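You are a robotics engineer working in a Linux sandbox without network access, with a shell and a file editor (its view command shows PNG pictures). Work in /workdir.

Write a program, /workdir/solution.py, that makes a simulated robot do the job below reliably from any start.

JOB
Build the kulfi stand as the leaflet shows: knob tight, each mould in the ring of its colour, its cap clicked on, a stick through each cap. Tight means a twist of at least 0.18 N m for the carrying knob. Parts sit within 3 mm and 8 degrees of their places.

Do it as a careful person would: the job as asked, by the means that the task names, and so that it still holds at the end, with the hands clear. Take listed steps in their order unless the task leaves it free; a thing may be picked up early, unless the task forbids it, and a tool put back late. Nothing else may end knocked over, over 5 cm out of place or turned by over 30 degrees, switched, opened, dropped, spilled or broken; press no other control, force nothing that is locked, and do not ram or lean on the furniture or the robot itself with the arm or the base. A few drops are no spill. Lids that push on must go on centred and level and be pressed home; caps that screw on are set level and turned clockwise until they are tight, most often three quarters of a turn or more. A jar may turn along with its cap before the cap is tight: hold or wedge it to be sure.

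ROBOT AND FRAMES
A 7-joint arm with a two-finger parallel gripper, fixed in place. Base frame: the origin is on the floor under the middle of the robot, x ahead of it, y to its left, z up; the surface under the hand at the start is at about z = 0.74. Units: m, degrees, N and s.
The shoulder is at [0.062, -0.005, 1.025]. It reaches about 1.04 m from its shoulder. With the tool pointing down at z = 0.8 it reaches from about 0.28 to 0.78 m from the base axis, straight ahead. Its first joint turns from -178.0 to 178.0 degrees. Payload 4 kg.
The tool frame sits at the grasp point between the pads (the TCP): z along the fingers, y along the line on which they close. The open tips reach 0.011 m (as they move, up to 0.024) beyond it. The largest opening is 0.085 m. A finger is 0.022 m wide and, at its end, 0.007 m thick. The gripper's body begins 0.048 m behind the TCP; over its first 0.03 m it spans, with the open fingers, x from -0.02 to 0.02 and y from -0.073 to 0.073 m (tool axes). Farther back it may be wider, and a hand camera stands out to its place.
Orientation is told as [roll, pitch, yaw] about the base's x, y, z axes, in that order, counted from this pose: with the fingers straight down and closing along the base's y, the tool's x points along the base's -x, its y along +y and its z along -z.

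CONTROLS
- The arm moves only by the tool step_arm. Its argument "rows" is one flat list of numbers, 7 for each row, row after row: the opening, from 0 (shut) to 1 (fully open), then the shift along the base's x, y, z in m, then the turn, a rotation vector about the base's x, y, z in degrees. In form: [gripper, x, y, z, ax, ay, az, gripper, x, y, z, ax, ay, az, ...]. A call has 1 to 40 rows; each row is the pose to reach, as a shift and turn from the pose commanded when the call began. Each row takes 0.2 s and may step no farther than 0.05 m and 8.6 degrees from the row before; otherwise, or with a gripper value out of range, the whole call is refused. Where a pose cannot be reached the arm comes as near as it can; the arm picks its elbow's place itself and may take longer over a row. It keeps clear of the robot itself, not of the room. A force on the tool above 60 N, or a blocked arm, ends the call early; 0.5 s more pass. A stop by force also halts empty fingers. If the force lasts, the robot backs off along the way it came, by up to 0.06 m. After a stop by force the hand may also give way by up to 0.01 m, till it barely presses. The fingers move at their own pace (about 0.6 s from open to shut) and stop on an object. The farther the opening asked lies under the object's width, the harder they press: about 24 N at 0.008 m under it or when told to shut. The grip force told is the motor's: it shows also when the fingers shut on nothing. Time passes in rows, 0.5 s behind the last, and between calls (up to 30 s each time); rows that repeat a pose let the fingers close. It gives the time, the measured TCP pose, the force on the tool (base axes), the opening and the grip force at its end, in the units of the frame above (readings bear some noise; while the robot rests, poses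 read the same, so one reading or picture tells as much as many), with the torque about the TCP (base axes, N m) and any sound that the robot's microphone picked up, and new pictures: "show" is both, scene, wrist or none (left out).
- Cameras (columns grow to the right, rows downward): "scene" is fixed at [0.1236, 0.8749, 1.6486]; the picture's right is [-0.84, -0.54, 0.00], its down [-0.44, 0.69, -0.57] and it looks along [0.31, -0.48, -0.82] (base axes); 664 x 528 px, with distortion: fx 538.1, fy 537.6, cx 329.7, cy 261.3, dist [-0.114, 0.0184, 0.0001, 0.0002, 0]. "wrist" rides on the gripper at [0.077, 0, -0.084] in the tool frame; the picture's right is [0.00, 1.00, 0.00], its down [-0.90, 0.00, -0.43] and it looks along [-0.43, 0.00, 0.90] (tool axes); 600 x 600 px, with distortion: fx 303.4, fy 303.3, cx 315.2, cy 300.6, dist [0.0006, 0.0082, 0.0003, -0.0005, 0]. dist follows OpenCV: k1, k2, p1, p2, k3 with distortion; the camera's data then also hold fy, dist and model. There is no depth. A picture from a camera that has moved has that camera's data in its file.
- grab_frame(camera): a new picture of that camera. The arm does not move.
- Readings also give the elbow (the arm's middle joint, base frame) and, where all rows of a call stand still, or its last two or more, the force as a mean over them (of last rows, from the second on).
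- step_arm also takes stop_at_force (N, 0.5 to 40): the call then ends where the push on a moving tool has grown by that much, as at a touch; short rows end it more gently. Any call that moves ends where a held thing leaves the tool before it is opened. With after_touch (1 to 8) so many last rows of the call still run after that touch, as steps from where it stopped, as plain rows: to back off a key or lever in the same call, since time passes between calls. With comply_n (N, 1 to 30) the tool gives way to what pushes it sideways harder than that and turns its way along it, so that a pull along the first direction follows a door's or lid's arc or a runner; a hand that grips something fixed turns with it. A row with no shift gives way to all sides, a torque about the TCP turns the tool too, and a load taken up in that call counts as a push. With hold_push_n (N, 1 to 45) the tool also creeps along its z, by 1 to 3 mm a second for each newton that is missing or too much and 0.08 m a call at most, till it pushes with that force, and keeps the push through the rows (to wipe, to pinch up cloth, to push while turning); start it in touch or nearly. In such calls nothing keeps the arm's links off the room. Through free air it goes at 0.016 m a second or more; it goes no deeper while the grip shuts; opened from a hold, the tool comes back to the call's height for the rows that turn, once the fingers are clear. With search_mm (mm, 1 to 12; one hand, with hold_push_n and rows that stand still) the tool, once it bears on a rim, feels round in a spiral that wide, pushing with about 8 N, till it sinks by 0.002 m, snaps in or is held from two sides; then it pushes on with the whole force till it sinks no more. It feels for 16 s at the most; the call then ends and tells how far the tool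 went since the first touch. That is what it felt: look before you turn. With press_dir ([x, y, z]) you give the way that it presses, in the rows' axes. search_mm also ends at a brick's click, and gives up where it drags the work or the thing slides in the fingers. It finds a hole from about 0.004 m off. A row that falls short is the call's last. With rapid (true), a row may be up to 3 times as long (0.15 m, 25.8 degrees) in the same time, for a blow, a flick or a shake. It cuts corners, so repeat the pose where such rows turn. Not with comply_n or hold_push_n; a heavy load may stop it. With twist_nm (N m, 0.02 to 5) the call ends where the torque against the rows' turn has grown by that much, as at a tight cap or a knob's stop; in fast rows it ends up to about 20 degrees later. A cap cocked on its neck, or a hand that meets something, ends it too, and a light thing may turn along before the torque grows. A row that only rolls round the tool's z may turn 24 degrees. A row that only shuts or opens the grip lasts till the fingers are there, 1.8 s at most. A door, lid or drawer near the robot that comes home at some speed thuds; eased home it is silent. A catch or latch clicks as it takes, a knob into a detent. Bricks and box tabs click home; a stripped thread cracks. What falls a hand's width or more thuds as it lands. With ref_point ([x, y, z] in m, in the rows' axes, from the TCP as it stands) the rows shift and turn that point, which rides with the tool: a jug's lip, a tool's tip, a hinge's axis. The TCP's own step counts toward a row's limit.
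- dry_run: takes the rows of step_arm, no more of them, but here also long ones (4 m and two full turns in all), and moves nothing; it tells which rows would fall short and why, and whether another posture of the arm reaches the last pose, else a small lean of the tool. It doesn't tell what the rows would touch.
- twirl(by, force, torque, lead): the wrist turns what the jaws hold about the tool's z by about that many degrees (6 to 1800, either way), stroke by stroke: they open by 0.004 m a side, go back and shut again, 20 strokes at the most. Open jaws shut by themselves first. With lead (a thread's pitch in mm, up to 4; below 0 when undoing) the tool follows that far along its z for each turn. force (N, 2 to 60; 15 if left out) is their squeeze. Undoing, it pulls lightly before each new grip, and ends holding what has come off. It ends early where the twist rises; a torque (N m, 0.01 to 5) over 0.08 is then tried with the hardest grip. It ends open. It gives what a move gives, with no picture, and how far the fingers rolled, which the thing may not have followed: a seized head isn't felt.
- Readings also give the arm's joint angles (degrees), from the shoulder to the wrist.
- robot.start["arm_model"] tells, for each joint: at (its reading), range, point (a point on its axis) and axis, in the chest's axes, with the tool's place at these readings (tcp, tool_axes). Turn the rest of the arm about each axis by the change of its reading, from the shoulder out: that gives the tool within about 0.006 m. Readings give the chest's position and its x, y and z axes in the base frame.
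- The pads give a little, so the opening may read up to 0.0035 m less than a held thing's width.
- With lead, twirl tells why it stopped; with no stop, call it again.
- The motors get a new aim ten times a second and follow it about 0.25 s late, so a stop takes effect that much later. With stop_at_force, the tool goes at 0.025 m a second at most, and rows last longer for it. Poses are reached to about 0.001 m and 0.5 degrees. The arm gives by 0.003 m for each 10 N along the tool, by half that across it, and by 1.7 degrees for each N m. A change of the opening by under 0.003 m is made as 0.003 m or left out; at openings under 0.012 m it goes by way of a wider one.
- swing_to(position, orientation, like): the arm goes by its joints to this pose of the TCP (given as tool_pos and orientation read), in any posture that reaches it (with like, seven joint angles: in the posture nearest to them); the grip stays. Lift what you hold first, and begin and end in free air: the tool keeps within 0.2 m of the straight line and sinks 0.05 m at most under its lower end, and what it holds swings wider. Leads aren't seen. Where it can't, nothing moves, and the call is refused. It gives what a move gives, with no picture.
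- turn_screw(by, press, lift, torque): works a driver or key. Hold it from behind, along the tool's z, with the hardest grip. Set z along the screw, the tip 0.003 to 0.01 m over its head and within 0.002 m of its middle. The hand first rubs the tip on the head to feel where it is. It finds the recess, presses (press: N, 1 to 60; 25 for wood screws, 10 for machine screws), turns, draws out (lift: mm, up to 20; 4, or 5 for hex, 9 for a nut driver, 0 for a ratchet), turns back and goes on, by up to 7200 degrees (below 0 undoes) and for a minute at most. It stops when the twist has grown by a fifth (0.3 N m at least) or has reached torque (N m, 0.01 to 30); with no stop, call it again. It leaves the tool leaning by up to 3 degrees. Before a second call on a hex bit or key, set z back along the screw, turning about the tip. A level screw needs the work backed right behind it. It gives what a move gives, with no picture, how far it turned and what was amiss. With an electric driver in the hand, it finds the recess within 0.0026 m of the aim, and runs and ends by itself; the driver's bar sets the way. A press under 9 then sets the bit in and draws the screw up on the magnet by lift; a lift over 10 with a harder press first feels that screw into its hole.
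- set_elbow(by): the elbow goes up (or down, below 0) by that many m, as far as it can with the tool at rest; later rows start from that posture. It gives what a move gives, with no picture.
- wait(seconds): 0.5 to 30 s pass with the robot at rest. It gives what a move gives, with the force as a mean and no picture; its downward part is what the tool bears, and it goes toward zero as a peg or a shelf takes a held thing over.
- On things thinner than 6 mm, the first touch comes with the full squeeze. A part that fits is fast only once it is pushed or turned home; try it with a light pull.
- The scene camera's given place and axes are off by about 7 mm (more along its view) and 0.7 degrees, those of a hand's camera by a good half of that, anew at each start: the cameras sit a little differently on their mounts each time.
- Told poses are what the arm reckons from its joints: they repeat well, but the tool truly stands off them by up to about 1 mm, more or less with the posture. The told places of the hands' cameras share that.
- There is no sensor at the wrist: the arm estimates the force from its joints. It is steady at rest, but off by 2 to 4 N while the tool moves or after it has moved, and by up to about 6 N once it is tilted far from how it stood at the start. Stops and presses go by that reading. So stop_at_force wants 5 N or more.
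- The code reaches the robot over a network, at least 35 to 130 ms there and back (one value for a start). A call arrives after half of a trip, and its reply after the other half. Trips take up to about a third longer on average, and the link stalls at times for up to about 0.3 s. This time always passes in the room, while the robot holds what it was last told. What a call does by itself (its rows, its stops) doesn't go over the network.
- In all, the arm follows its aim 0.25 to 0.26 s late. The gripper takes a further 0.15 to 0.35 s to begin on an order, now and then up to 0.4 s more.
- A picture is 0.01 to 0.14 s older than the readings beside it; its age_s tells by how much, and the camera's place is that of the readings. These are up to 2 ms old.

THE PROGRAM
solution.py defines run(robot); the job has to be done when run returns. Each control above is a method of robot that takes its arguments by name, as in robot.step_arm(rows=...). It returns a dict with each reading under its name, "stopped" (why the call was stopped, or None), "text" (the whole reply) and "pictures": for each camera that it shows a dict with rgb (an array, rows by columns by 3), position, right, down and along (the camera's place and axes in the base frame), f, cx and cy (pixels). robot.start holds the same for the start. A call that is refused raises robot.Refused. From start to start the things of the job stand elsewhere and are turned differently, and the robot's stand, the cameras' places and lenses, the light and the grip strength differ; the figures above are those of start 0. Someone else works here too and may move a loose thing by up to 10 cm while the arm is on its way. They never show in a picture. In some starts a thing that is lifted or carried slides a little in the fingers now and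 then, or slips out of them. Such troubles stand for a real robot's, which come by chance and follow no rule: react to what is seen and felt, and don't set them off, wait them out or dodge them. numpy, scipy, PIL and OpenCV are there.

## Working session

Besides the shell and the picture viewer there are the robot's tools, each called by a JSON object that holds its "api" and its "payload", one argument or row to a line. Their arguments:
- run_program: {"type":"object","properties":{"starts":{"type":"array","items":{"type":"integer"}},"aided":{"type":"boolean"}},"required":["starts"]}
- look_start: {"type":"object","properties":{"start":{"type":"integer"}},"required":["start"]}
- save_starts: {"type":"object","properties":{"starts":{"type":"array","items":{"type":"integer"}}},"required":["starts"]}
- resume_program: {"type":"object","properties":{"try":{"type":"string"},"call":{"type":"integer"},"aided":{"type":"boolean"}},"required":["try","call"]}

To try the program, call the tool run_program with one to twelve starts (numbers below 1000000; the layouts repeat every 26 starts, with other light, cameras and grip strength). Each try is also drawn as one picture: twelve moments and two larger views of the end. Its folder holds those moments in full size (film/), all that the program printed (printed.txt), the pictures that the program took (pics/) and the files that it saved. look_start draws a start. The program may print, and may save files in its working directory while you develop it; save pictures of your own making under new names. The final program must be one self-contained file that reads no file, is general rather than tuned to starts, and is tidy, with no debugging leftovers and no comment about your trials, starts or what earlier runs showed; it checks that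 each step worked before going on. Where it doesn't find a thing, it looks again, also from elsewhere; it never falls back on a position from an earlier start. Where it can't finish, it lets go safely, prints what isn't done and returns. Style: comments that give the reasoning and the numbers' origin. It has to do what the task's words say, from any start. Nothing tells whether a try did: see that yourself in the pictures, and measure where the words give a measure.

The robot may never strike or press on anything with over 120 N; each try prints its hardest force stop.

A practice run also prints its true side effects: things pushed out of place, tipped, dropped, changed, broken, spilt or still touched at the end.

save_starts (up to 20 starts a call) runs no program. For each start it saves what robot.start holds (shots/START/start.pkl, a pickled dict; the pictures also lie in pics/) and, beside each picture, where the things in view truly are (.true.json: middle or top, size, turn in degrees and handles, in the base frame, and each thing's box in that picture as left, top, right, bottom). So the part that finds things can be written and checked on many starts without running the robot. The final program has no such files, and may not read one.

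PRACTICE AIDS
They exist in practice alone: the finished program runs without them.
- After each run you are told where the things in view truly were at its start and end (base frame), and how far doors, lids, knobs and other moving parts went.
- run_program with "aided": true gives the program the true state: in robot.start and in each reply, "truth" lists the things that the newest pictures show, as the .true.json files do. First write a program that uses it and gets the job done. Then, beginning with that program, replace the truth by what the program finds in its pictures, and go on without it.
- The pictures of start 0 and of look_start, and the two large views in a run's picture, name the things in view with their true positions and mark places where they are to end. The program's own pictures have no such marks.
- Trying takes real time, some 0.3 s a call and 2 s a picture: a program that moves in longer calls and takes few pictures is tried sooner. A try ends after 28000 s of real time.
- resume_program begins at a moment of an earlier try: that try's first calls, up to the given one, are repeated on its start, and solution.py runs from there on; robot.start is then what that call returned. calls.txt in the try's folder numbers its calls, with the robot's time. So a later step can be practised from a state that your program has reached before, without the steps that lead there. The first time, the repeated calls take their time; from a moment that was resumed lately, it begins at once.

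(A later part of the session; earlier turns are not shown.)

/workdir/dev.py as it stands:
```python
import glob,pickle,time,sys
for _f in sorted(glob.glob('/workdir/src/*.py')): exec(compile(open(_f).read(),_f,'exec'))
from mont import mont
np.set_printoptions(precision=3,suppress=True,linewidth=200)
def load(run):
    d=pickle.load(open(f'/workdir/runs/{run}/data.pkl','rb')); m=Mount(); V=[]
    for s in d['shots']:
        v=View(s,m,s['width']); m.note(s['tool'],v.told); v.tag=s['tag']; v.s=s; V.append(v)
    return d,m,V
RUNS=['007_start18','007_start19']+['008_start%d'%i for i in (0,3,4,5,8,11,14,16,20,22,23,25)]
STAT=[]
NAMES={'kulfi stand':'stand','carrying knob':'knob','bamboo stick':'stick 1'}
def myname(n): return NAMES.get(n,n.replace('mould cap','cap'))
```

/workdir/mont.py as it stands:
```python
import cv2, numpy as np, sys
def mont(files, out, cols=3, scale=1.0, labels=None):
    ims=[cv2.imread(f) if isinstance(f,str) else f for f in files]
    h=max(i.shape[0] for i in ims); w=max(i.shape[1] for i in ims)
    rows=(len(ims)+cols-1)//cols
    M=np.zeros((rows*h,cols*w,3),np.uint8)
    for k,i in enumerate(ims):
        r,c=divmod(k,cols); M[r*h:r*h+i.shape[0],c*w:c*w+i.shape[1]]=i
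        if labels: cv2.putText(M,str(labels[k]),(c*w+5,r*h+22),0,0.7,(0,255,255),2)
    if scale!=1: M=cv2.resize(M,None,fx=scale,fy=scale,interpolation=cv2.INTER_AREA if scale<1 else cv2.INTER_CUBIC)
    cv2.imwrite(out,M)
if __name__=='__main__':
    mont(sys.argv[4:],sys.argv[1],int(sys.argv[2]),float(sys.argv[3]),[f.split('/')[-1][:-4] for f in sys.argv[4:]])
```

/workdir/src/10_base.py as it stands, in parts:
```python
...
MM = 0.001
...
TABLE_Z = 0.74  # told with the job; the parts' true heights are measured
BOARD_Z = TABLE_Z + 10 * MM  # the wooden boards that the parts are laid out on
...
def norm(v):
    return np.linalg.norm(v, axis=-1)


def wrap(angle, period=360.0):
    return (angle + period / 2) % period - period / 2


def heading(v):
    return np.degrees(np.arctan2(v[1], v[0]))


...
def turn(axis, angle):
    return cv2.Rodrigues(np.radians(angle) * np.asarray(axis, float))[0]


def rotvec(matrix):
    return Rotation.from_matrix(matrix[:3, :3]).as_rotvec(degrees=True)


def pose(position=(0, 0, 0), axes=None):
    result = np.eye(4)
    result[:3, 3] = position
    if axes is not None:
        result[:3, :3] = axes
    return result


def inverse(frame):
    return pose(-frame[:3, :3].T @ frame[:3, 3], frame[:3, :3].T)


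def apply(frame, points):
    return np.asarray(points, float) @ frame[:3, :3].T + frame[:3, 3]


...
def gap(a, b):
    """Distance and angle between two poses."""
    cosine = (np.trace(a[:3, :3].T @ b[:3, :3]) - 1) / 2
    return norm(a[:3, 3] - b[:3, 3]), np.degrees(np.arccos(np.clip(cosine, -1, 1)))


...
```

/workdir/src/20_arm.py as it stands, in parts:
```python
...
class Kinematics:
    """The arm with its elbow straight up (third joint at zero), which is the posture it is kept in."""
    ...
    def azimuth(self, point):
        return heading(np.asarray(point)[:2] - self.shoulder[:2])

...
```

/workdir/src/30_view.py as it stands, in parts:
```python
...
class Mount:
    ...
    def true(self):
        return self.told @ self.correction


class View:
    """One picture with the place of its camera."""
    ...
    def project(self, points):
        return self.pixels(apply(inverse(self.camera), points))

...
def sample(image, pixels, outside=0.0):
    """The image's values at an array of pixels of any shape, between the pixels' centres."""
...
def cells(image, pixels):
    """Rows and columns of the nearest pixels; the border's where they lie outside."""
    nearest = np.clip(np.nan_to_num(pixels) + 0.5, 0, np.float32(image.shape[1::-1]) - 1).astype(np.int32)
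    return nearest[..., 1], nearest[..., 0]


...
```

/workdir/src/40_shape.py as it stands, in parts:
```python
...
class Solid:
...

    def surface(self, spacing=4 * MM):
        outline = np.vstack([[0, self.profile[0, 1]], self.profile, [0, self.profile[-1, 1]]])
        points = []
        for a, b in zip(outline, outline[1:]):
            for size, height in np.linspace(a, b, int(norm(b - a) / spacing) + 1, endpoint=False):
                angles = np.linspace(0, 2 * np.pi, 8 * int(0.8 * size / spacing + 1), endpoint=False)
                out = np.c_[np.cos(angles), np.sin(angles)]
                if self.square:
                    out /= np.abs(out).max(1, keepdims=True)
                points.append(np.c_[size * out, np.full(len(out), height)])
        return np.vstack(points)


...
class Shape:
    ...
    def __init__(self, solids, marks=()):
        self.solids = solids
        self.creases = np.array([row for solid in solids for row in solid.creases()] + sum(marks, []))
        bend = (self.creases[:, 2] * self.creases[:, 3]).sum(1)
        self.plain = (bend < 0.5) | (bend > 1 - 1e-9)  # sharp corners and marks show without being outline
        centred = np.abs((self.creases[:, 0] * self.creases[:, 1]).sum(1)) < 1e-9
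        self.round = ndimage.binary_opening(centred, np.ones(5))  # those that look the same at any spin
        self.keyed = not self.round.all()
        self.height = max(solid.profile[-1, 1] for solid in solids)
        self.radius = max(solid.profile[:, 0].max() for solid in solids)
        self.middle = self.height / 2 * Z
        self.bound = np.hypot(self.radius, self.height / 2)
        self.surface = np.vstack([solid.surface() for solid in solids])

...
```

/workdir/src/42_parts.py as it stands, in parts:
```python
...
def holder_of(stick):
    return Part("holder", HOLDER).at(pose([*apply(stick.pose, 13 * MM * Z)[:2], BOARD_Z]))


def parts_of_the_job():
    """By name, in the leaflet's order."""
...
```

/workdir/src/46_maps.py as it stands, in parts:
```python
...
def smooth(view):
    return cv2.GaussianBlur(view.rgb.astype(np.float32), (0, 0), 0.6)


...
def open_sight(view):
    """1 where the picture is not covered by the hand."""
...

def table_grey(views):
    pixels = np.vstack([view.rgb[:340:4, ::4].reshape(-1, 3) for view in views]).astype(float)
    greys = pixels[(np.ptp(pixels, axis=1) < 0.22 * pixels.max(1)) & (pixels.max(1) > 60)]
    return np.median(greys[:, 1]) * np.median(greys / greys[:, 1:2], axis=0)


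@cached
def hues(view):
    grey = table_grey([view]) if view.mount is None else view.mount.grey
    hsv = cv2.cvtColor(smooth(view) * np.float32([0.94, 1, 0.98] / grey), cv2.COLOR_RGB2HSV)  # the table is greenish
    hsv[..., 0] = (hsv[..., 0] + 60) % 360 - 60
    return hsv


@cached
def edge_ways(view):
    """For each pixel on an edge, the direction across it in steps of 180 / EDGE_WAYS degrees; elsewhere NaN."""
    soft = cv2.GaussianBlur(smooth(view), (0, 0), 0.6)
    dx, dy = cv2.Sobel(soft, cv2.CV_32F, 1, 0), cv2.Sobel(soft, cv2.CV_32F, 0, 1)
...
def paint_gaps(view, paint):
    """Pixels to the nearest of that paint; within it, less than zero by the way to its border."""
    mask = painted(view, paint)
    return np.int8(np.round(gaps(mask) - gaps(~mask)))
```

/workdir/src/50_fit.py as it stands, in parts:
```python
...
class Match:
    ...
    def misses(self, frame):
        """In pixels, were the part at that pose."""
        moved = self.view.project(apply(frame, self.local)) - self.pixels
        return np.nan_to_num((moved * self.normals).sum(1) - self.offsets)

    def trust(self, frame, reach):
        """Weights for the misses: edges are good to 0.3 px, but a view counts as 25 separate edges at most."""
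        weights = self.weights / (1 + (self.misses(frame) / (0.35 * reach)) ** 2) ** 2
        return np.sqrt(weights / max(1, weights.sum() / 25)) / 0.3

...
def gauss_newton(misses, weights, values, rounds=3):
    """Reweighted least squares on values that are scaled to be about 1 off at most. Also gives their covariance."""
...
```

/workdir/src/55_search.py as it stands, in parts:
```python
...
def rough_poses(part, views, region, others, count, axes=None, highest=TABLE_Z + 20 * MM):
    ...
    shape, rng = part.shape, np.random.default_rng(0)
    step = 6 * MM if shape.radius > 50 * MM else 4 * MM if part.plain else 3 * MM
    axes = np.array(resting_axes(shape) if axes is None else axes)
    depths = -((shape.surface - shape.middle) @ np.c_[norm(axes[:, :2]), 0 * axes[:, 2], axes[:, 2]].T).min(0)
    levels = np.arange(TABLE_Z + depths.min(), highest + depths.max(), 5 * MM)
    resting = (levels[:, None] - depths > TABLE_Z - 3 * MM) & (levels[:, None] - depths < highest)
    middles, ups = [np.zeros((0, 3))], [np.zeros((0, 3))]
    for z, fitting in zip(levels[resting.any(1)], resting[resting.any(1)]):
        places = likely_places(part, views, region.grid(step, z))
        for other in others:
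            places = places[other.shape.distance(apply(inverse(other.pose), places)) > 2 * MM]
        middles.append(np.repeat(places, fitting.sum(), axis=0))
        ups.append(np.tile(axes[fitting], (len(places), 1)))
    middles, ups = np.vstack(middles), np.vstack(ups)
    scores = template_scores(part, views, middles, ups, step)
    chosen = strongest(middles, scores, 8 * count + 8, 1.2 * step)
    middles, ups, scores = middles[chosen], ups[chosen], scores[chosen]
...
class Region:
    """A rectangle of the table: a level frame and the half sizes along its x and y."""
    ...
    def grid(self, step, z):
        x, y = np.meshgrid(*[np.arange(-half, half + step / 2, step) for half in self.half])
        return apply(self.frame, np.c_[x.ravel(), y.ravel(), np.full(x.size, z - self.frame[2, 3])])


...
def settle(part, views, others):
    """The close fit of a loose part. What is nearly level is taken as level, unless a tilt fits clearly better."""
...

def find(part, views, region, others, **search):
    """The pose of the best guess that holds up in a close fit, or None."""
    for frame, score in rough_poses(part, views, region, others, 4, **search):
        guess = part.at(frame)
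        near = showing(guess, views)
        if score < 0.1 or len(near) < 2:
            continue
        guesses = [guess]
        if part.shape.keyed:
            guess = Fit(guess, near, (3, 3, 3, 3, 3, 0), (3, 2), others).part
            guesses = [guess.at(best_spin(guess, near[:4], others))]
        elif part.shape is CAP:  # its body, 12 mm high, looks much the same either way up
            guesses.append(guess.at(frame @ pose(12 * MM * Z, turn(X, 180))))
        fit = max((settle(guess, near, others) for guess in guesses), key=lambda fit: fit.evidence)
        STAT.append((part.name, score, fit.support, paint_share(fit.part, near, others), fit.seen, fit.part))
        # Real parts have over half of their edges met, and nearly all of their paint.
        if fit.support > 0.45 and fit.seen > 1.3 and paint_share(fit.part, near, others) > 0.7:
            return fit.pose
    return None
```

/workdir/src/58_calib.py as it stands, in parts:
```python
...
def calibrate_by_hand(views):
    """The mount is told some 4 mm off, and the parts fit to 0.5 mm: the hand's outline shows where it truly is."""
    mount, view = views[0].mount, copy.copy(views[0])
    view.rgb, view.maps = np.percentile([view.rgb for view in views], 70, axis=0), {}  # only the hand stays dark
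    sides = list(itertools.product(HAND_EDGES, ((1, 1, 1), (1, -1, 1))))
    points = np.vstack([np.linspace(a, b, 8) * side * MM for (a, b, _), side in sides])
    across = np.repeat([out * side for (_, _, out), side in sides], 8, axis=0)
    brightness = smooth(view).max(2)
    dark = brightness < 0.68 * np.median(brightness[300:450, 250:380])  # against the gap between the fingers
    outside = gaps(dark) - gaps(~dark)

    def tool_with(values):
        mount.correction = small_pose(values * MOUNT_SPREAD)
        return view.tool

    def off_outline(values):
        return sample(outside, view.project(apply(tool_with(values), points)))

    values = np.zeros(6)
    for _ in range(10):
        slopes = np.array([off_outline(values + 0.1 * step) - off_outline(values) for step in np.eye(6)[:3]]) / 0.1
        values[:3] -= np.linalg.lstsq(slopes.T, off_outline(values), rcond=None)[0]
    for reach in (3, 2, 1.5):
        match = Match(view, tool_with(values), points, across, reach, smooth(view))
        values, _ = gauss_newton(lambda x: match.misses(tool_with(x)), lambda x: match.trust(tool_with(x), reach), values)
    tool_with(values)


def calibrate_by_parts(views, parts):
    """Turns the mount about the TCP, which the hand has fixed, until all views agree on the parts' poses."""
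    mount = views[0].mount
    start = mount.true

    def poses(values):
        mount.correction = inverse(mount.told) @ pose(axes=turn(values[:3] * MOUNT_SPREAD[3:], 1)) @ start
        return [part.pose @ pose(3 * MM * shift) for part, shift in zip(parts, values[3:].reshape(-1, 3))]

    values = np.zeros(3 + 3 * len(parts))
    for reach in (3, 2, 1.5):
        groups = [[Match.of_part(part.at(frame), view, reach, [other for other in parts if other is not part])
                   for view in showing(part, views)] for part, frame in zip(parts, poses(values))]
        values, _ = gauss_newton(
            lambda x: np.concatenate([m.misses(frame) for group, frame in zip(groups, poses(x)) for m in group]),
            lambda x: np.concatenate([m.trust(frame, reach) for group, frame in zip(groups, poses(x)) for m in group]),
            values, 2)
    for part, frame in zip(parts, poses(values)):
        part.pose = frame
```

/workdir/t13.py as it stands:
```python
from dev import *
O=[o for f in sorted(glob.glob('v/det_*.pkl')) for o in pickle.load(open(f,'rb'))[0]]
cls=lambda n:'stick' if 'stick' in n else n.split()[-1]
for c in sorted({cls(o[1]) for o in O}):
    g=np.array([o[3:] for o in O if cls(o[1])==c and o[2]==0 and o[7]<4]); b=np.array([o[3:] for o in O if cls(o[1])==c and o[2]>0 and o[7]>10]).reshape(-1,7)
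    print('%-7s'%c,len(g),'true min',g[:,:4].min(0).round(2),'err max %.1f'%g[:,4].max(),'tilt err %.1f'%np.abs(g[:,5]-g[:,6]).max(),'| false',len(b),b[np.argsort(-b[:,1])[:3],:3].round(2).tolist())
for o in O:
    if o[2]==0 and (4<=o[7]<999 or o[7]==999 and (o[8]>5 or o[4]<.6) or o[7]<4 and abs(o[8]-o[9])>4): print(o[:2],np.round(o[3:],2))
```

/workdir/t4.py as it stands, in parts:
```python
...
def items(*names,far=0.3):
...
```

View /workdir/v/a.png

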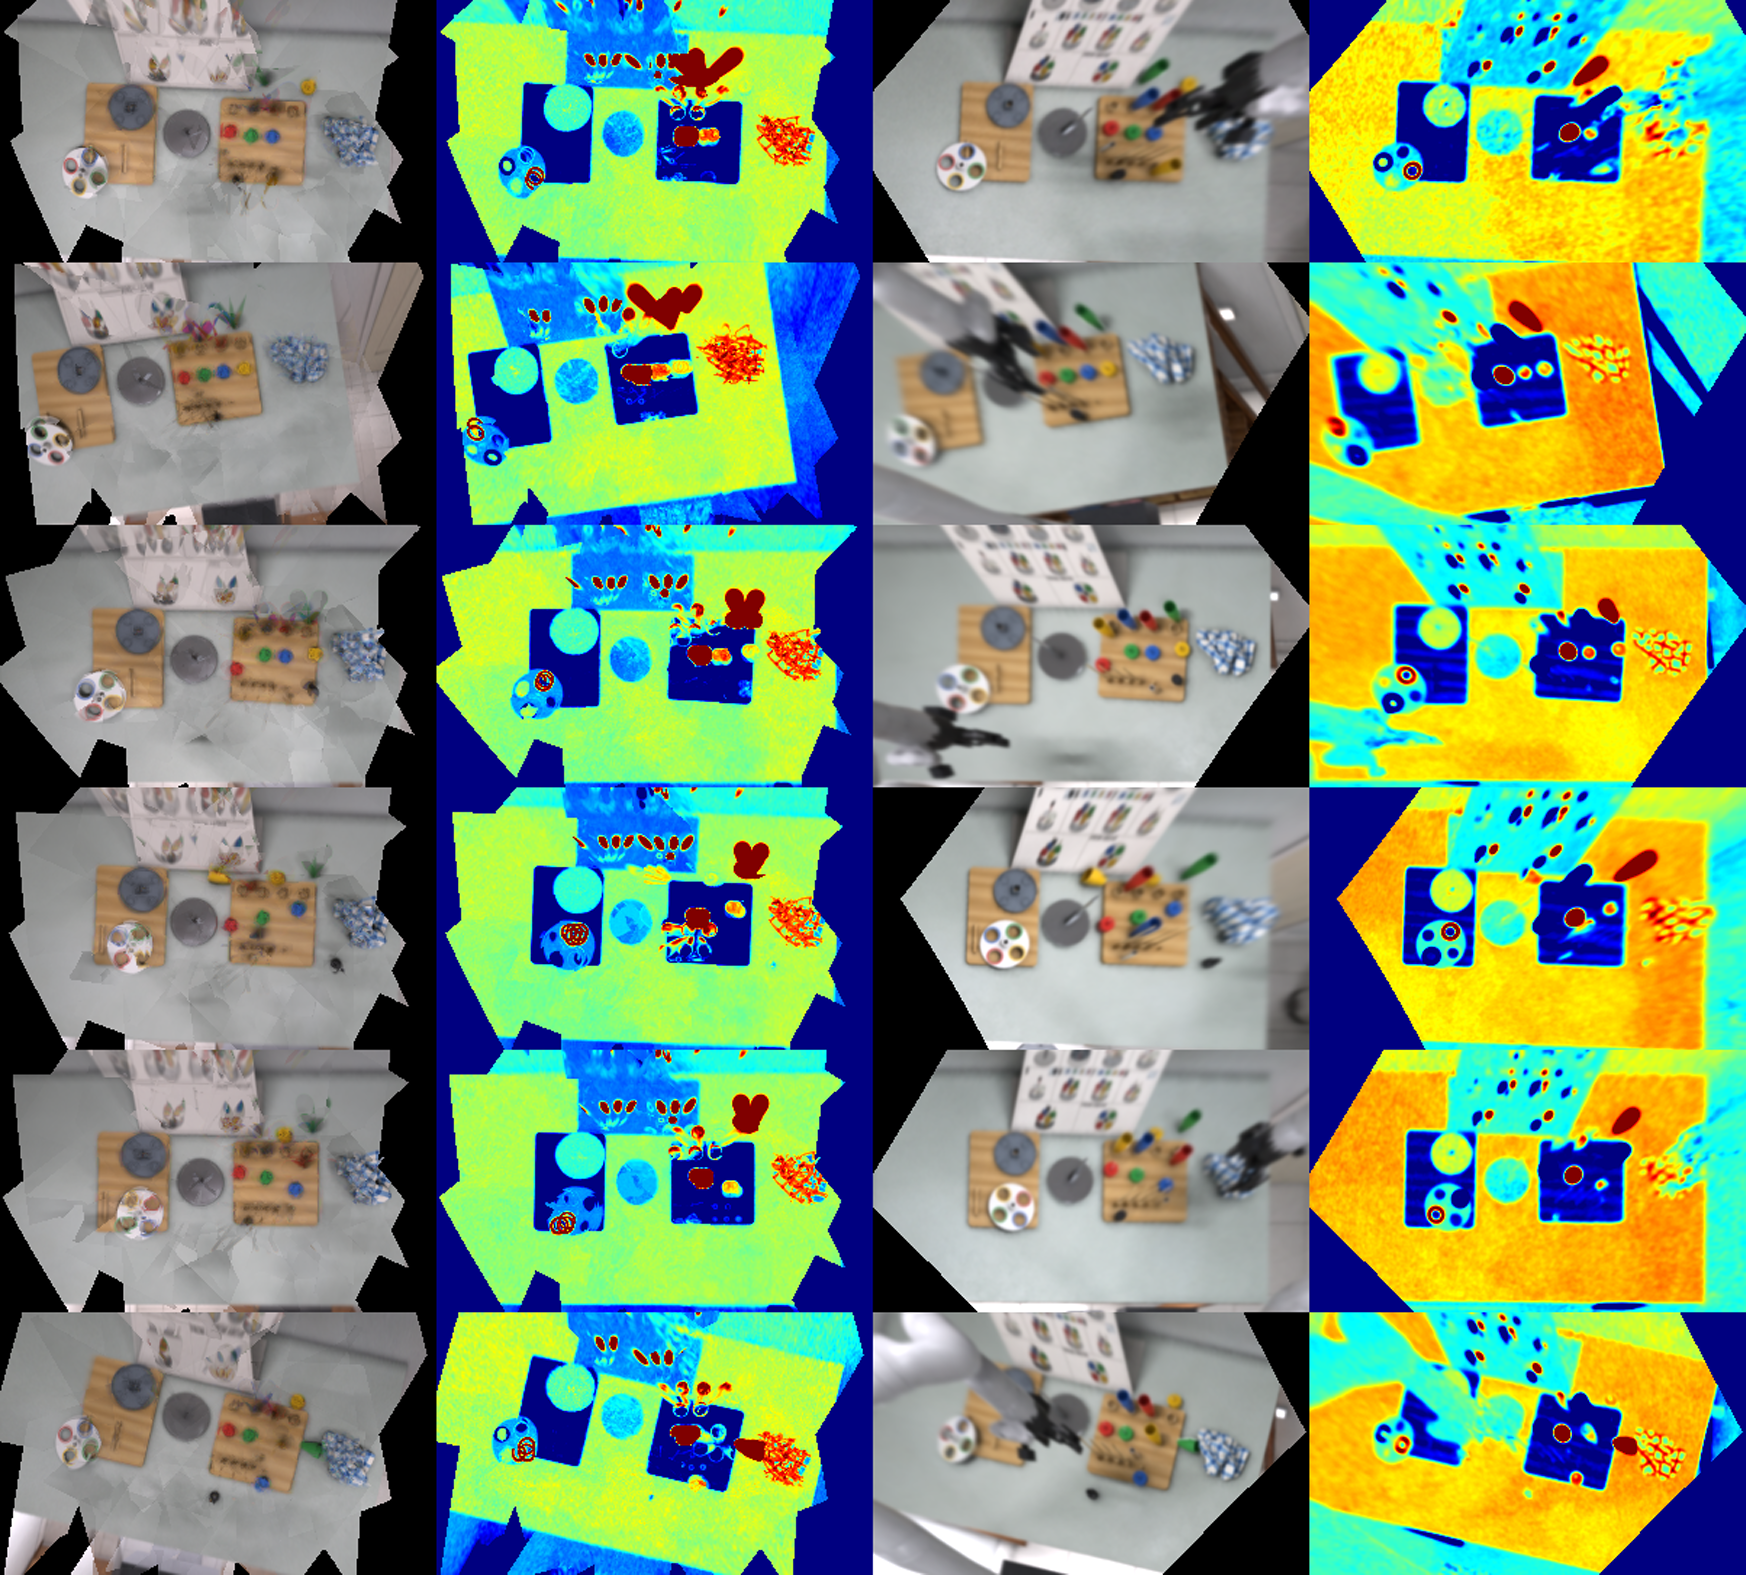

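```bash
cd /workdir && cat > src/60_ground.py <<'E'
# ---------------------------------------------------------------- the table and what else is on it

CELL = 5 * MM


def seen_as(views, points, mask_of, parts=()):
    """For each point, how many views show it within the mask, and how many show it at all."""
    hits, counts = np.zeros(len(points)), np.zeros(len(points))
    for view in views:
        free = open_sight(view).copy()
        for part, solid in ((part, solid) for part in parts for solid in part.shape.solids):
            outline = view.project(apply(part.pose, solid.surface))
            if np.isfinite(outline).all():
                cv2.fillConvexPoly(free, cv2.convexHull(outline.astype(np.int32)), 0)
        cell = cells(view.rgb, view.project(points))
        hits += free[cell] * mask_of(view)[cell]
        counts += free[cell]
    return hits, counts


def wooden(view):
    return paint_gaps(view, "wood") < 0


@cached
def bare(view):
    """Where the table shows. It is some 4 % greener than the leaflet, the steel and the floor."""
    red, green, blue = np.moveaxis(cv2.GaussianBlur(smooth(view), (0, 0), 2) / view.mount.grey, 2, 0)
    mask = (np.abs(green - 0.7 * red - 0.3 * blue - 0.02 * green) < 0.04 * green) & (np.abs(red - blue) < 0.08 * green)
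    return cv2.morphologyEx(np.uint8(mask), cv2.MORPH_OPEN, np.ones((7, 7), np.uint8)) > 0


def work_area(views, kin):
    """The rectangle round the two boards, its x pointing away from the robot; None if no board shows."""
    everywhere = Region(pose([*kin.shoulder[:2], TABLE_Z]), (1.0, 1.0))
    points = everywhere.grid(CELL, BOARD_Z)
    hits, counts = seen_as(views, points.reshape(-1, 3), wooden)
    wood = ((hits > 0) & (hits >= 0.5 * counts)).reshape(points.shape[:2]) & (norm(points - kin.shoulder) < 1.05)
    wood = ndimage.binary_opening(ndimage.binary_closing(wood, iterations=2), iterations=5)
    if wood.sum() < 200:
        return None
    middle, sides, angle = cv2.minAreaRect(points[wood][:, :2].astype(np.float32))
    away = kin.azimuth(middle) + wrap(angle + 90 * (sides[0] > sides[1]) - kin.azimuth(middle), 180)
    return Region(pose([*middle, TABLE_Z], turn(Z, away)), np.sort(sides) / 2)


class Ground:
    """Heights of all that is not a part of the job: bare table, boards, and clutter such as leaflet and cloth."""

    STEEPEST = 1.45  # the leaflet leans back at 53 degrees

    def __init__(self, views, region, parts):
        self.region = region
        grid = region.grid(CELL, TABLE_Z)
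        points, size = grid.reshape(-1, 3), grid.shape[:2]
        table, shown = (count.reshape(size) for count in seen_as(views, points, bare, parts))
        hits, counts = seen_as(views, points + (BOARD_Z - TABLE_Z) * Z, wooden, parts)
        patches, count = ndimage.label(ndimage.binary_opening((hits > 0.5 * counts).reshape(size), np.ones((3, 3))))
        boards = np.zeros(size, np.uint8)
        for patch in (np.uint8(patches == label + 1) for label in range(count)):
            if patch.sum() > 300:
                cv2.fillConvexPoly(boards, cv2.convexHull(cv2.findNonZero(patch)), 1)
        self.bare = (table > 0.15 * shown) & (boards == 0)
        self.heights = np.where(boards, BOARD_Z, TABLE_Z)

        # Clutter rises from its near edge, up to the lowest line of sight that passes over it on to the table.
        clutter = ndimage.binary_opening((shown > 0) & ~self.bare & (boards == 0), np.ones((5, 5)))
        clutter = ndimage.binary_closing(clutter, np.ones((7, 7))) & (np.cumsum(self.bare, axis=0) > 10)
        row = np.indices(size)[0]
        rise = (self.STEEPEST * CELL * (1 + row - np.maximum.accumulate(row * ~clutter)))[clutter]
        for height in np.arange(0.30, 0.015, -0.01):
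            passed, _ = seen_as(views, grid[clutter] + height * Z, bare)
            rise = np.where((passed > 0) | (height == 0.30), np.minimum(rise, height), rise)
        self.heights[clutter] += rise
        raised = self.heights > TABLE_Z
        self.points = np.c_[grid[raised][:, :2], self.heights[raised]]

    def cell(self, point):
        index = np.round((apply(inverse(self.region.frame), point)[..., :2] + self.region.half) / CELL).astype(int)
        return tuple(np.moveaxis(np.clip(index, 0, np.array(self.bare.shape) - 1), -1, 0))

    def floor(self, point):
        """The height of the table or board under a point."""
        return np.minimum(self.heights[self.cell(point)], BOARD_Z)
E
python3 - <<'E'
s=open('/workdir/src/55_search.py').read()
s=s.replace('''        x, y = np.meshgrid(*[np.arange(-half, half + step / 2, step) for half in self.half])
        return apply(self.frame, np.c_[x.ravel(), y.ravel(), np.full(x.size, z - self.frame[2, 3])])''','''        x, y = np.meshgrid(*[np.arange(-half, half + step / 2, step) for half in self.half], indexing="ij")
        return apply(self.frame, np.stack([x, y, np.full_like(x, z - self.frame[2, 3])], -1))

    def grown(self, by):
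        return Region(self.frame, self.half + by)''').replace("region.grid(step, z))","region.grid(step, z).reshape(-1, 3))")
s=s.replace('''            guesses.append(guess.at(frame @ pose(12 * MM * Z, turn(X, 180))))
        fit = max((settle(guess, near, others) for guess in guesses), key=lambda fit: fit.evidence)
''','''            guesses.append(guess.at(frame @ pose(12 * MM * Z, turn(X, 180))))
        fit = min((settle(guess, near, others) for guess in guesses), key=lambda fit: hole_brightness(fit.part, near))
''')
s=s.replace('''def find(part''','''def hole_brightness(cap, views):
    """How bright the pictures are at the upper end of the cap's hole, which ought to be dark."""
    end = apply(cap.pose, CAP.height * Z * (cap.tilt < 90))
    return np.mean([sample(smooth(view), view.project(end)).max() for view in views])


def find(part''')
open('/workdir/src/55_search.py','w').write(s)
s=open('/workdir/src/40_shape.py').read()
s=s.replace("    def surface(self, spacing=4 * MM):\n","    @functools.cached_property\n    def surface(self):\n        spacing = 4 * MM\n").replace("solid.surface()","solid.surface")
open('/workdir/src/40_shape.py','w').write(s)
s=open('/workdir/src/58_calib.py').read()
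s=s.replace('''        values, _ = gauss_newton(lambda x: match.misses(tool_with(x)), lambda x: match.trust(tool_with(x), reach), values)''','''        values, _ = gauss_newton(lambda x: match.misses(tool_with(x)),
                                 lambda x: 0.25 * match.trust(tool_with(x), reach), values)''').replace('''    values = np.zeros(3 + 3 * len(parts))
    for reach in (3, 2, 1.5):''','''    values = np.zeros(3 + 3 * len(parts))
    for reach in (5, 4, 3, 2, 1.5):''')
open('/workdir/src/58_calib.py','w').write(s)
E
cat > t12.py <<'E'
from dev import *
C=pickle.load(open('v/cal2.pkl','rb'))
for r in ['008_start'+a for a in sys.argv[1:]]:
    t0=time.time(); d,m,V=load(r); calibrate_by_hand(V); m.grey=table_grey(V); STAT.clear(); K=Kinematics(d['start'])
    A=work_area(V,K); A0=work_area([View(d['start']['pictures']['scene'])],K)
    P=parts_of_the_job(); R=A.grown((.17,.2)); known=[]; out=[]
    for p in P.values():
        if p.shape in(DISH,MOULD,PLATE,STAND):
            p.pose=find(p,V,R,known)
            if p.pose is not None: known.append(p)
    calibrate_by_parts(V,known); x=np.r_[m.correction[:3,3]/MM,rotvec(m.correction)]; print(r,x-C[r],A.half,np.round(gap(A.frame,A0.frame),2)); known=[]
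    for n in sorted(P,key=lambda n:(P[n].shape is SPACER,P[n].shape is STICK,P[n].shape is STAND)):
        p=P[n]
        p.pose=find(p,V,R,known,axes=[Z] if p.shape in(STICK,SPACER) else None)
        if p.pose is not None: known+=[p]+([holder_of(p)] if p.shape is STICK else [])
        else: print(r,n,'MISSING')
    for n,sc,su,pa,se,q in STAT:
        T=[t for t in d['truth'] if myname(t['name'])[:5]==n[:5] and (myname(t['name'])==n or 'stick' in n)]
        if q.pose is P[n].pose: out.append((r,n,0,sc,su,pa,se,min([norm(q.middle-t['centre'])/MM for t in T]+[999]),q.tilt,T[0]['tilt'] if T else -1))
    t0=time.time(); G=Ground(V,A.grown((.27,.3)),known)
    im=cv2.applyColorMap(np.uint8(np.sqrt((G.heights-TABLE_Z)/.3)*255),cv2.COLORMAP_JET); im[G.bare&(G.heights==TABLE_Z)]=128
    for p in known: im[G.cell(apply(p.pose,p.shape.surface))]=255
    cv2.imwrite(f'v/g_{r}.png',im[::-1,::-1])
    pickle.dump((out,x,{n:p.pose for n,p in P.items()},G.__dict__|dict(region=G.region.__dict__)),open(f'v/det_{r}.pkl','wb'))
E
export OMP_NUM_THREADS=1 OPENBLAS_NUM_THREADS=1; python3 t12.py 0 3 4 5 8 11 > v/o1 2>&1 & python3 t12.py 14 16 20 22 23 25 > v/o2 2>&1; wait; cat v/o1 v/o2; python3 t13.py; python3 mont.py v/a.png 4 1.4 v/g_*.png
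```

```text
008_start0 [ 0.026  0.035 -0.225  0.031 -0.004  0.021] [0.373 0.458] [  0.15 118.43]
008_start3 [-0.05   0.031 -0.087  0.023  0.023  0.041] [0.378 0.478] [  0.17 106.44]
008_start3 holder plate MISSING
008_start4 [-0.116  0.03   0.051  0.043  0.055 -0.045] [0.384 0.437] [ 0.23 99.28]
008_start5 [ 0.051  0.033 -0.209  0.033 -0.022 -0.   ] [0.339 0.385] [0.18 0.46]
008_start8 [ 0.226 -0.167 -0.127 -0.083 -0.113  0.09 ] [0.253 0.502] [ 0.08 25.57]
008_start11 [ 0.242  0.126 -0.091  0.09  -0.086  0.006] [0.374 0.459] [  0.18 112.24]
008_start14 [-0.023 -0.348 -0.051 -0.143  0.003 -0.018] [0.338 0.392] [0.18 2.44]
008_start16 [ 0.248 -0.04   0.038  0.031 -0.08  -0.05 ] [0.381 0.468] [  0.16 116.57]
008_start20 [ 0.775  0.024 -0.171  0.026 -0.318  0.248] [0.395 0.452] [  0.23 101.92]
008_start22 [ 0.103  0.029 -0.322  0.03  -0.019 -0.064] [0.318 0.424] [0.15 3.04]
008_start23 [-0.051 -0.122 -0.082 -0.007  0.036  0.009] [0.388 0.437] [  0.18 101.78]
008_start25 [-0.127  0.009 -0.269  0.009  0.037 -0.025] [0.38  0.393] [ 0.21 89.6 ]
cap     36 true min [0.24 0.62 0.86 3.58] err max 2.4 tilt err 1.3 | false 0 []
dish    12 true min [0.49 0.61 0.93 2.46] err max 2.3 tilt err 0.0 | false 0 []
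knob    12 true min [0.26 0.61 0.73 2.41] err max 1.6 tilt err 1.2 | false 0 []
mould   48 true min [0.32 0.59 0.84 2.75] err max 3.2 tilt err 2.4 | false 0 []
plate   11 true min [0.46 0.81 0.98 1.67] err max 1.5 tilt err 0.6 | false 0 []
stand   12 true min [0.36 0.61 0.9  3.39] err max 2.1 tilt err 0.0 | false 0 []
stick   48 true min [0.22 0.69 0.98 1.76] err max 1.6 tilt err 0.7 | false 0 []
tube    12 true min [0.29 0.56 0.92 3.  ] err max 2.0 tilt err 0.0 | false 0 []
```

View /workdir/v/a.png

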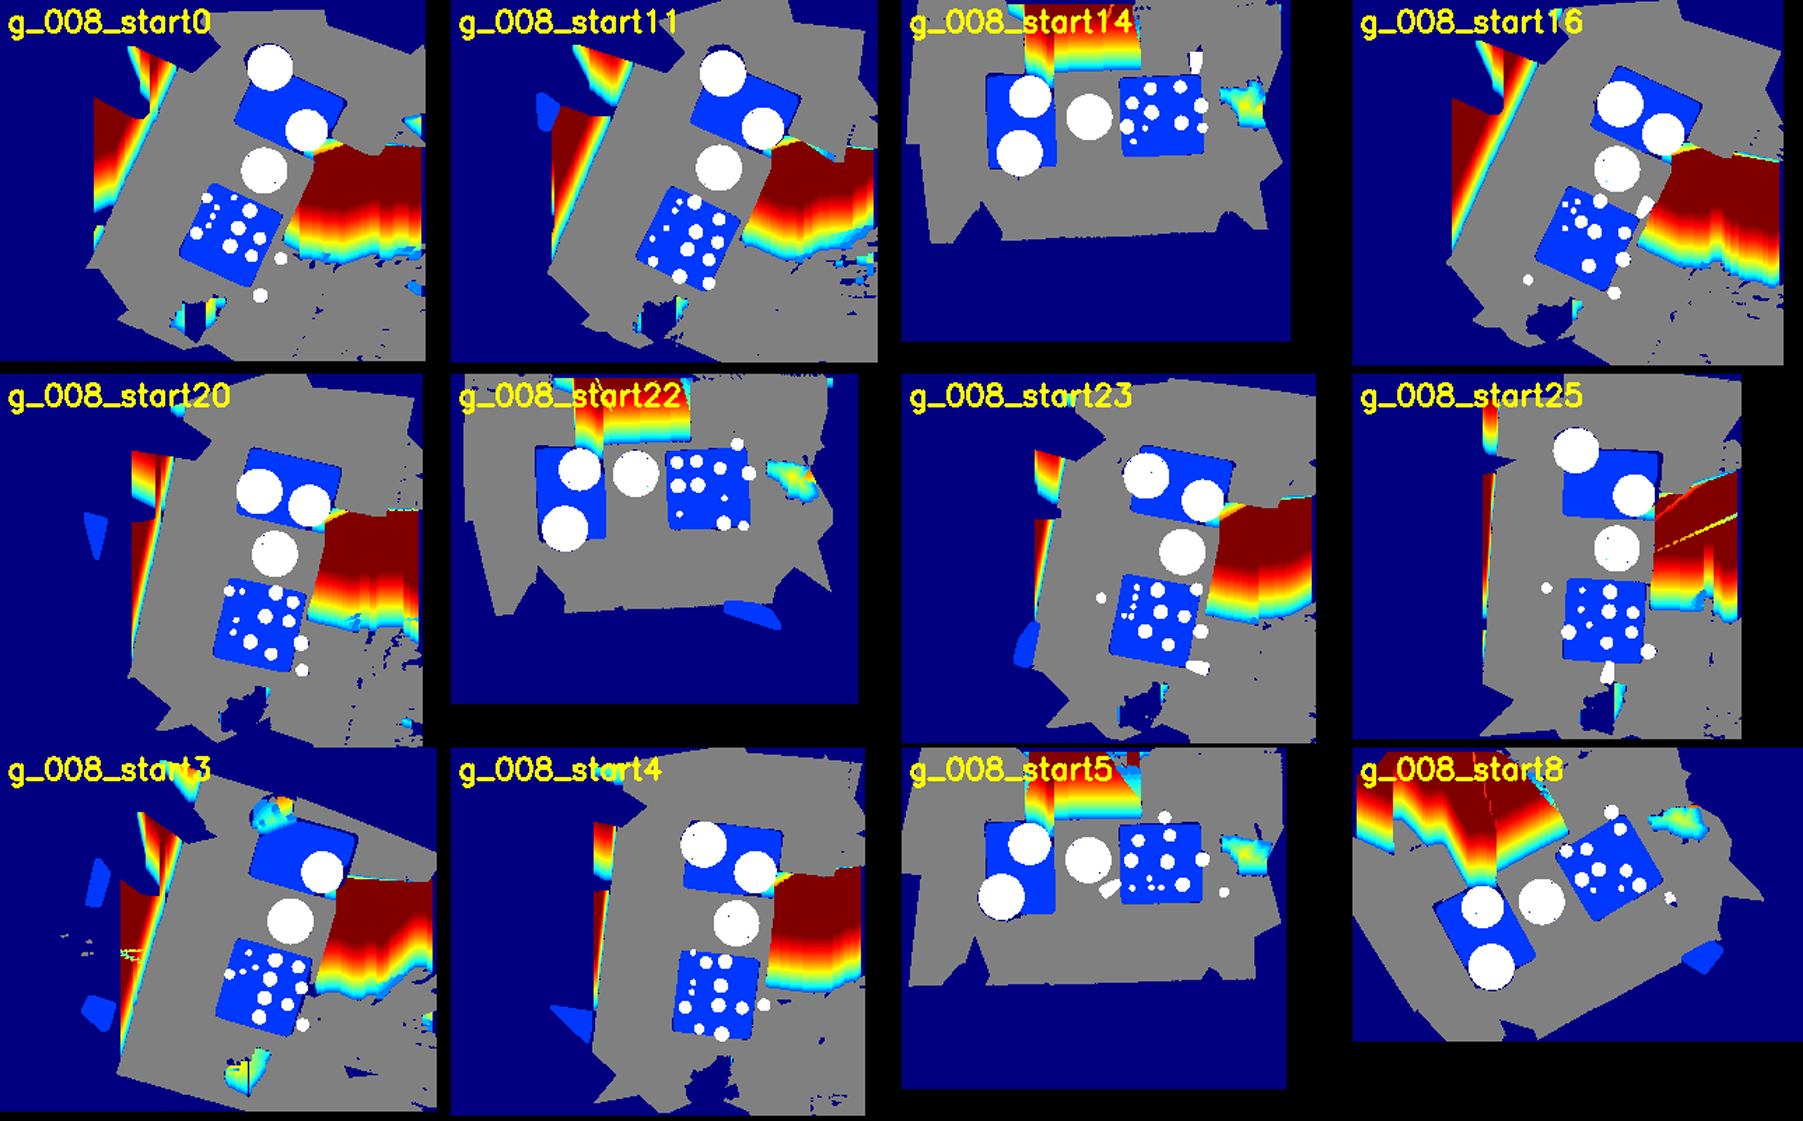

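```bash
cd /workdir && python3 - <<'E'
s=open('src/46_maps.py').read()
a=s.index('def table_grey'); b=s.index('    hsv[..., 0] = (hsv')
s=s[:a]+'''def table_grey(views):
    """The table's colour: it is the greenest of the large grey things."""
    pixels = np.vstack([cv2.blur(view.rgb.astype(float), (7, 7))[::4, ::4].reshape(-1, 3) for view in views])
    greys = pixels[(np.ptp(pixels, axis=1) < 0.22 * pixels.max(1)) & (pixels.max(1) > 70)]
    tints = greys / greys[:, 1:2]
    table = np.argsort(tints @ [0.7, 0, 0.3])[:len(greys) * 3 // 10]
    return np.median(greys[table, 1]) * np.median(tints[table], axis=0)


def balanced(view):
    """The picture, scaled so that the table is 1 in each colour."""
    return smooth(view) / np.float32(table_grey([view]) if view.mount is None else view.mount.grey)


@cached
def hues(view):
    hsv = cv2.cvtColor(balanced(view) * np.float32([0.98, 1.05, 1.03]), cv2.COLOR_RGB2HSV)  # its tint put back
'''+s[b:]
open('src/46_maps.py','w').write(s)
s=open('src/60_ground.py').read()
a=s.index('    red, green, blue = np.mov'); b=s.index('class Ground')
s=s[:a]+'''    red, green, blue = np.moveaxis(cv2.GaussianBlur(balanced(view), (0, 0), 2.5), 2, 0)
    mask = (np.abs(green - 0.7 * red - 0.3 * blue) < 0.025 * green) & (np.abs(red - blue) < 0.07 * green)
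    return cv2.morphologyEx(np.uint8(mask), cv2.MORPH_OPEN, np.ones((7, 7), np.uint8)) > 0


def board_cells(views, grid, parts=()):
    """The cells of a level grid that lie on a board: a rectangle of wood with table round it."""
    def mostly(mask_of, share):
        hits, counts = seen_as(views, grid.reshape(-1, 3), mask_of, parts)
        return (hits > share * counts).reshape(grid.shape[:2])

    wood = ndimage.binary_opening(ndimage.binary_closing(mostly(wooden, 0.45), iterations=2), np.ones((5, 5)))
    (patches, count), table, boards = ndimage.label(wood), mostly(bare, 0.15), np.zeros_like(wood)
    for patch in (np.uint8(patches == label + 1) for label in range(count)):
        if patch.sum() * CELL ** 2 > 0.006:
            box = cv2.boxPoints(cv2.minAreaRect(cv2.findNonZero(patch)))
            board = cv2.fillConvexPoly(patch, np.round(box).astype(np.int32), 1) > 0
            if table[ndimage.binary_dilation(board, iterations=6) & ~board].mean() > 0.25:
                boards |= board
    return boards


def work_area(views, kin):
    """The rectangle round the two boards, its x pointing away from the robot; None if no board shows."""
    grid = Region(pose([*kin.shoulder[:2], TABLE_Z]), (1.05, 1.05)).grid(CELL, BOARD_Z)
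    boards = grid[board_cells(views, grid) & (norm(grid[..., :2] - kin.shoulder[:2]) > 0.28)]
    if not len(boards):
        return None
    middle, sides, angle = cv2.minAreaRect(boards[:, :2].astype(np.float32))
    away = kin.azimuth(middle) + wrap(angle + 90 * (sides[0] > sides[1]) - kin.azimuth(middle), 180)
    return Region(pose([*middle, TABLE_Z], turn(Z, away)), np.sort(sides) / 2)


'''+s[b:]
a=s.index('        points, size = grid.res'); b=s.index('        self.heights = np.where')
s=s[:a]+'''        size = grid.shape[:2]
        table, shown = (count.reshape(size) for count in seen_as(views, grid.reshape(-1, 3), bare, parts))
        boards = board_cells(views, region.grid(CELL, BOARD_Z), parts)
        self.bare = (table > 0.15 * shown) & ~boards
'''+s[b:]
s=s.replace("(boards == 0)","~boards")
open('src/60_ground.py','w').write(s)
E
cat > t18.py <<'E'
from dev import *
import json,os
for i in sorted(map(int,os.listdir('shots'))):
    d=pickle.load(open(f'shots/{i}/start.pkl','rb')); K=Kinematics(d); A=work_area([View(d['pictures']['scene'])],K)
    T=json.load(open(f'shots/{i}/pics/000_scene.true.json'))['things']; st=[t for t in T if 'stand' in t['name']]; sk=[t for t in T if 'stick' in t['name']]
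    print(i,None if A is None else (A.half.round(2).tolist(),round(heading(A.frame[:3,0])-90)),st and st[0]['yaw'],sk and sk[0]['yaw'],end=' ; ')
E
python3 t18.py; export OMP_NUM_THREADS=1 OPENBLAS_NUM_THREADS=1; python3 t12.py 0 3 4 5 8 11 > v/o1 2>&1 & python3 t12.py 14 16 20 22 23 25 > v/o2 2>&1; wait; cat v/o1 v/o2 | cut -c1-12,55-; python3 t13.py; python3 mont.py v/a.png 4 1.3 v/g_*.png
```

```text
0 ([0.17, 0.38], -90) -90.0 -90.0 ; 1 ([0.16, 0.38], -90) -89.0 -90.0 ; 2 ([0.16, 0.38], -90) -87.0 -90.0 ; 3 ([0.27, 0.63], -199) -5.0 180.0 ; 4 ([0.17, 0.38], -90) -90.0 -90.0 ; 5 ([0.17, 0.4], -135) -135.0 -135.0 ; 6 ([0.16, 0.38], -90) -4.0 -90.0 ; 7 ([0.16, 0.37], -90) -89.0 -90.0 ; 8 ([0.16, 0.37], -90) -92.0 -88.0 ; 9 ([0.17, 0.38], -90) -88.0 -90.0 ; 10 ([0.16, 0.37], -90) -90.0 -90.0 ; 11 ([0.16, 0.39], -90) -90.0 -93.0 ; 12 ([0.16, 0.39], -90) 87.0 -85.0 ; 13 ([0.15, 0.39], -93) -96.0 -90.0 ; 14 ([0.19, 0.41], -142) -136.0 -135.0 ; 15 ([0.16, 0.38], -90) -92.0 -90.0 ; 16 ([0.16, 0.37], -90) 177.0 -90.0 ; 17 ([0.17, 0.37], -90) -90.0 -90.0 ; 18 ([0.16, 0.38], -90) 176.0 -90.0 ; 19 ([0.17, 0.38], -90) -96.0 -90.0 ; 20 ([0.17, 0.37], -179) -175.0 180.0 ; 21 ([0.16, 0.37], -180) 174.0 180.0 ; 22 ([0.16, 0.37], -90) -88.0 -90.0 ; 23 ([0.16, 0.38], -90) -91.0 -90.0 ; 24 ([0.14, 0.15], -180) 180.0 180.0 ; 25 ([0.16, 0.39], -82) -87.0 -90.0 ; 008_start0 [ [0.163 0.375] [0.01 0.  ]
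008_start3 [ [0.163 0.375] [ 0.21 18.82]
008_start3 h
008_start4 [ [0.16  0.373] [0.02 0.  ]
008_start5 [ [0.357 0.396] [0.2  3.05]
008_start8 [ [0.313 0.43 ] [0.16 2.75]
008_start11 ] [0.168 0.385] [0.02 0.  ]
008_start14 ] [0.164 0.387] [0.03 7.2 ]
008_start16 ] [0.165 0.38 ] [0.01 0.  ]
008_start20 ] [0.163 0.38 ] [0.02 1.25]
008_start22 ] [0.327 0.455] [0.19 3.37]
008_start23 ] [0.3   0.443] [0.13 3.33]
008_start25 ] [0.162 0.375] [0.04 8.44]
cap     36 true min [0.24 0.62 0.86 3.57] err max 2.4 tilt err 1.1 | false 0 []
dish    12 true min [0.49 0.63 0.93 2.46] err max 2.3 tilt err 0.0 | false 0 []
knob    12 true min [0.25 0.61 0.72 2.42] err max 1.6 tilt err 0.9 | false 0 []
mould   48 true min [0.33 0.59 0.84 2.74] err max 3.4 tilt err 0.6 | false 0 []
plate   11 true min [0.47 0.81 0.98 1.67] err max 1.5 tilt err 0.6 | false 0 []
stand   12 true min [0.36 0.61 0.98 3.39] err max 2.1 tilt err 0.0 | false 0 []
stick   48 true min [0.22 0.69 0.98 1.71] err max 1.6 tilt err 0.7 | false 0 []
tube    12 true min [0.29 0.54 0.92 3.28] err max 2.0 tilt err 0.0 | false 0 []
```

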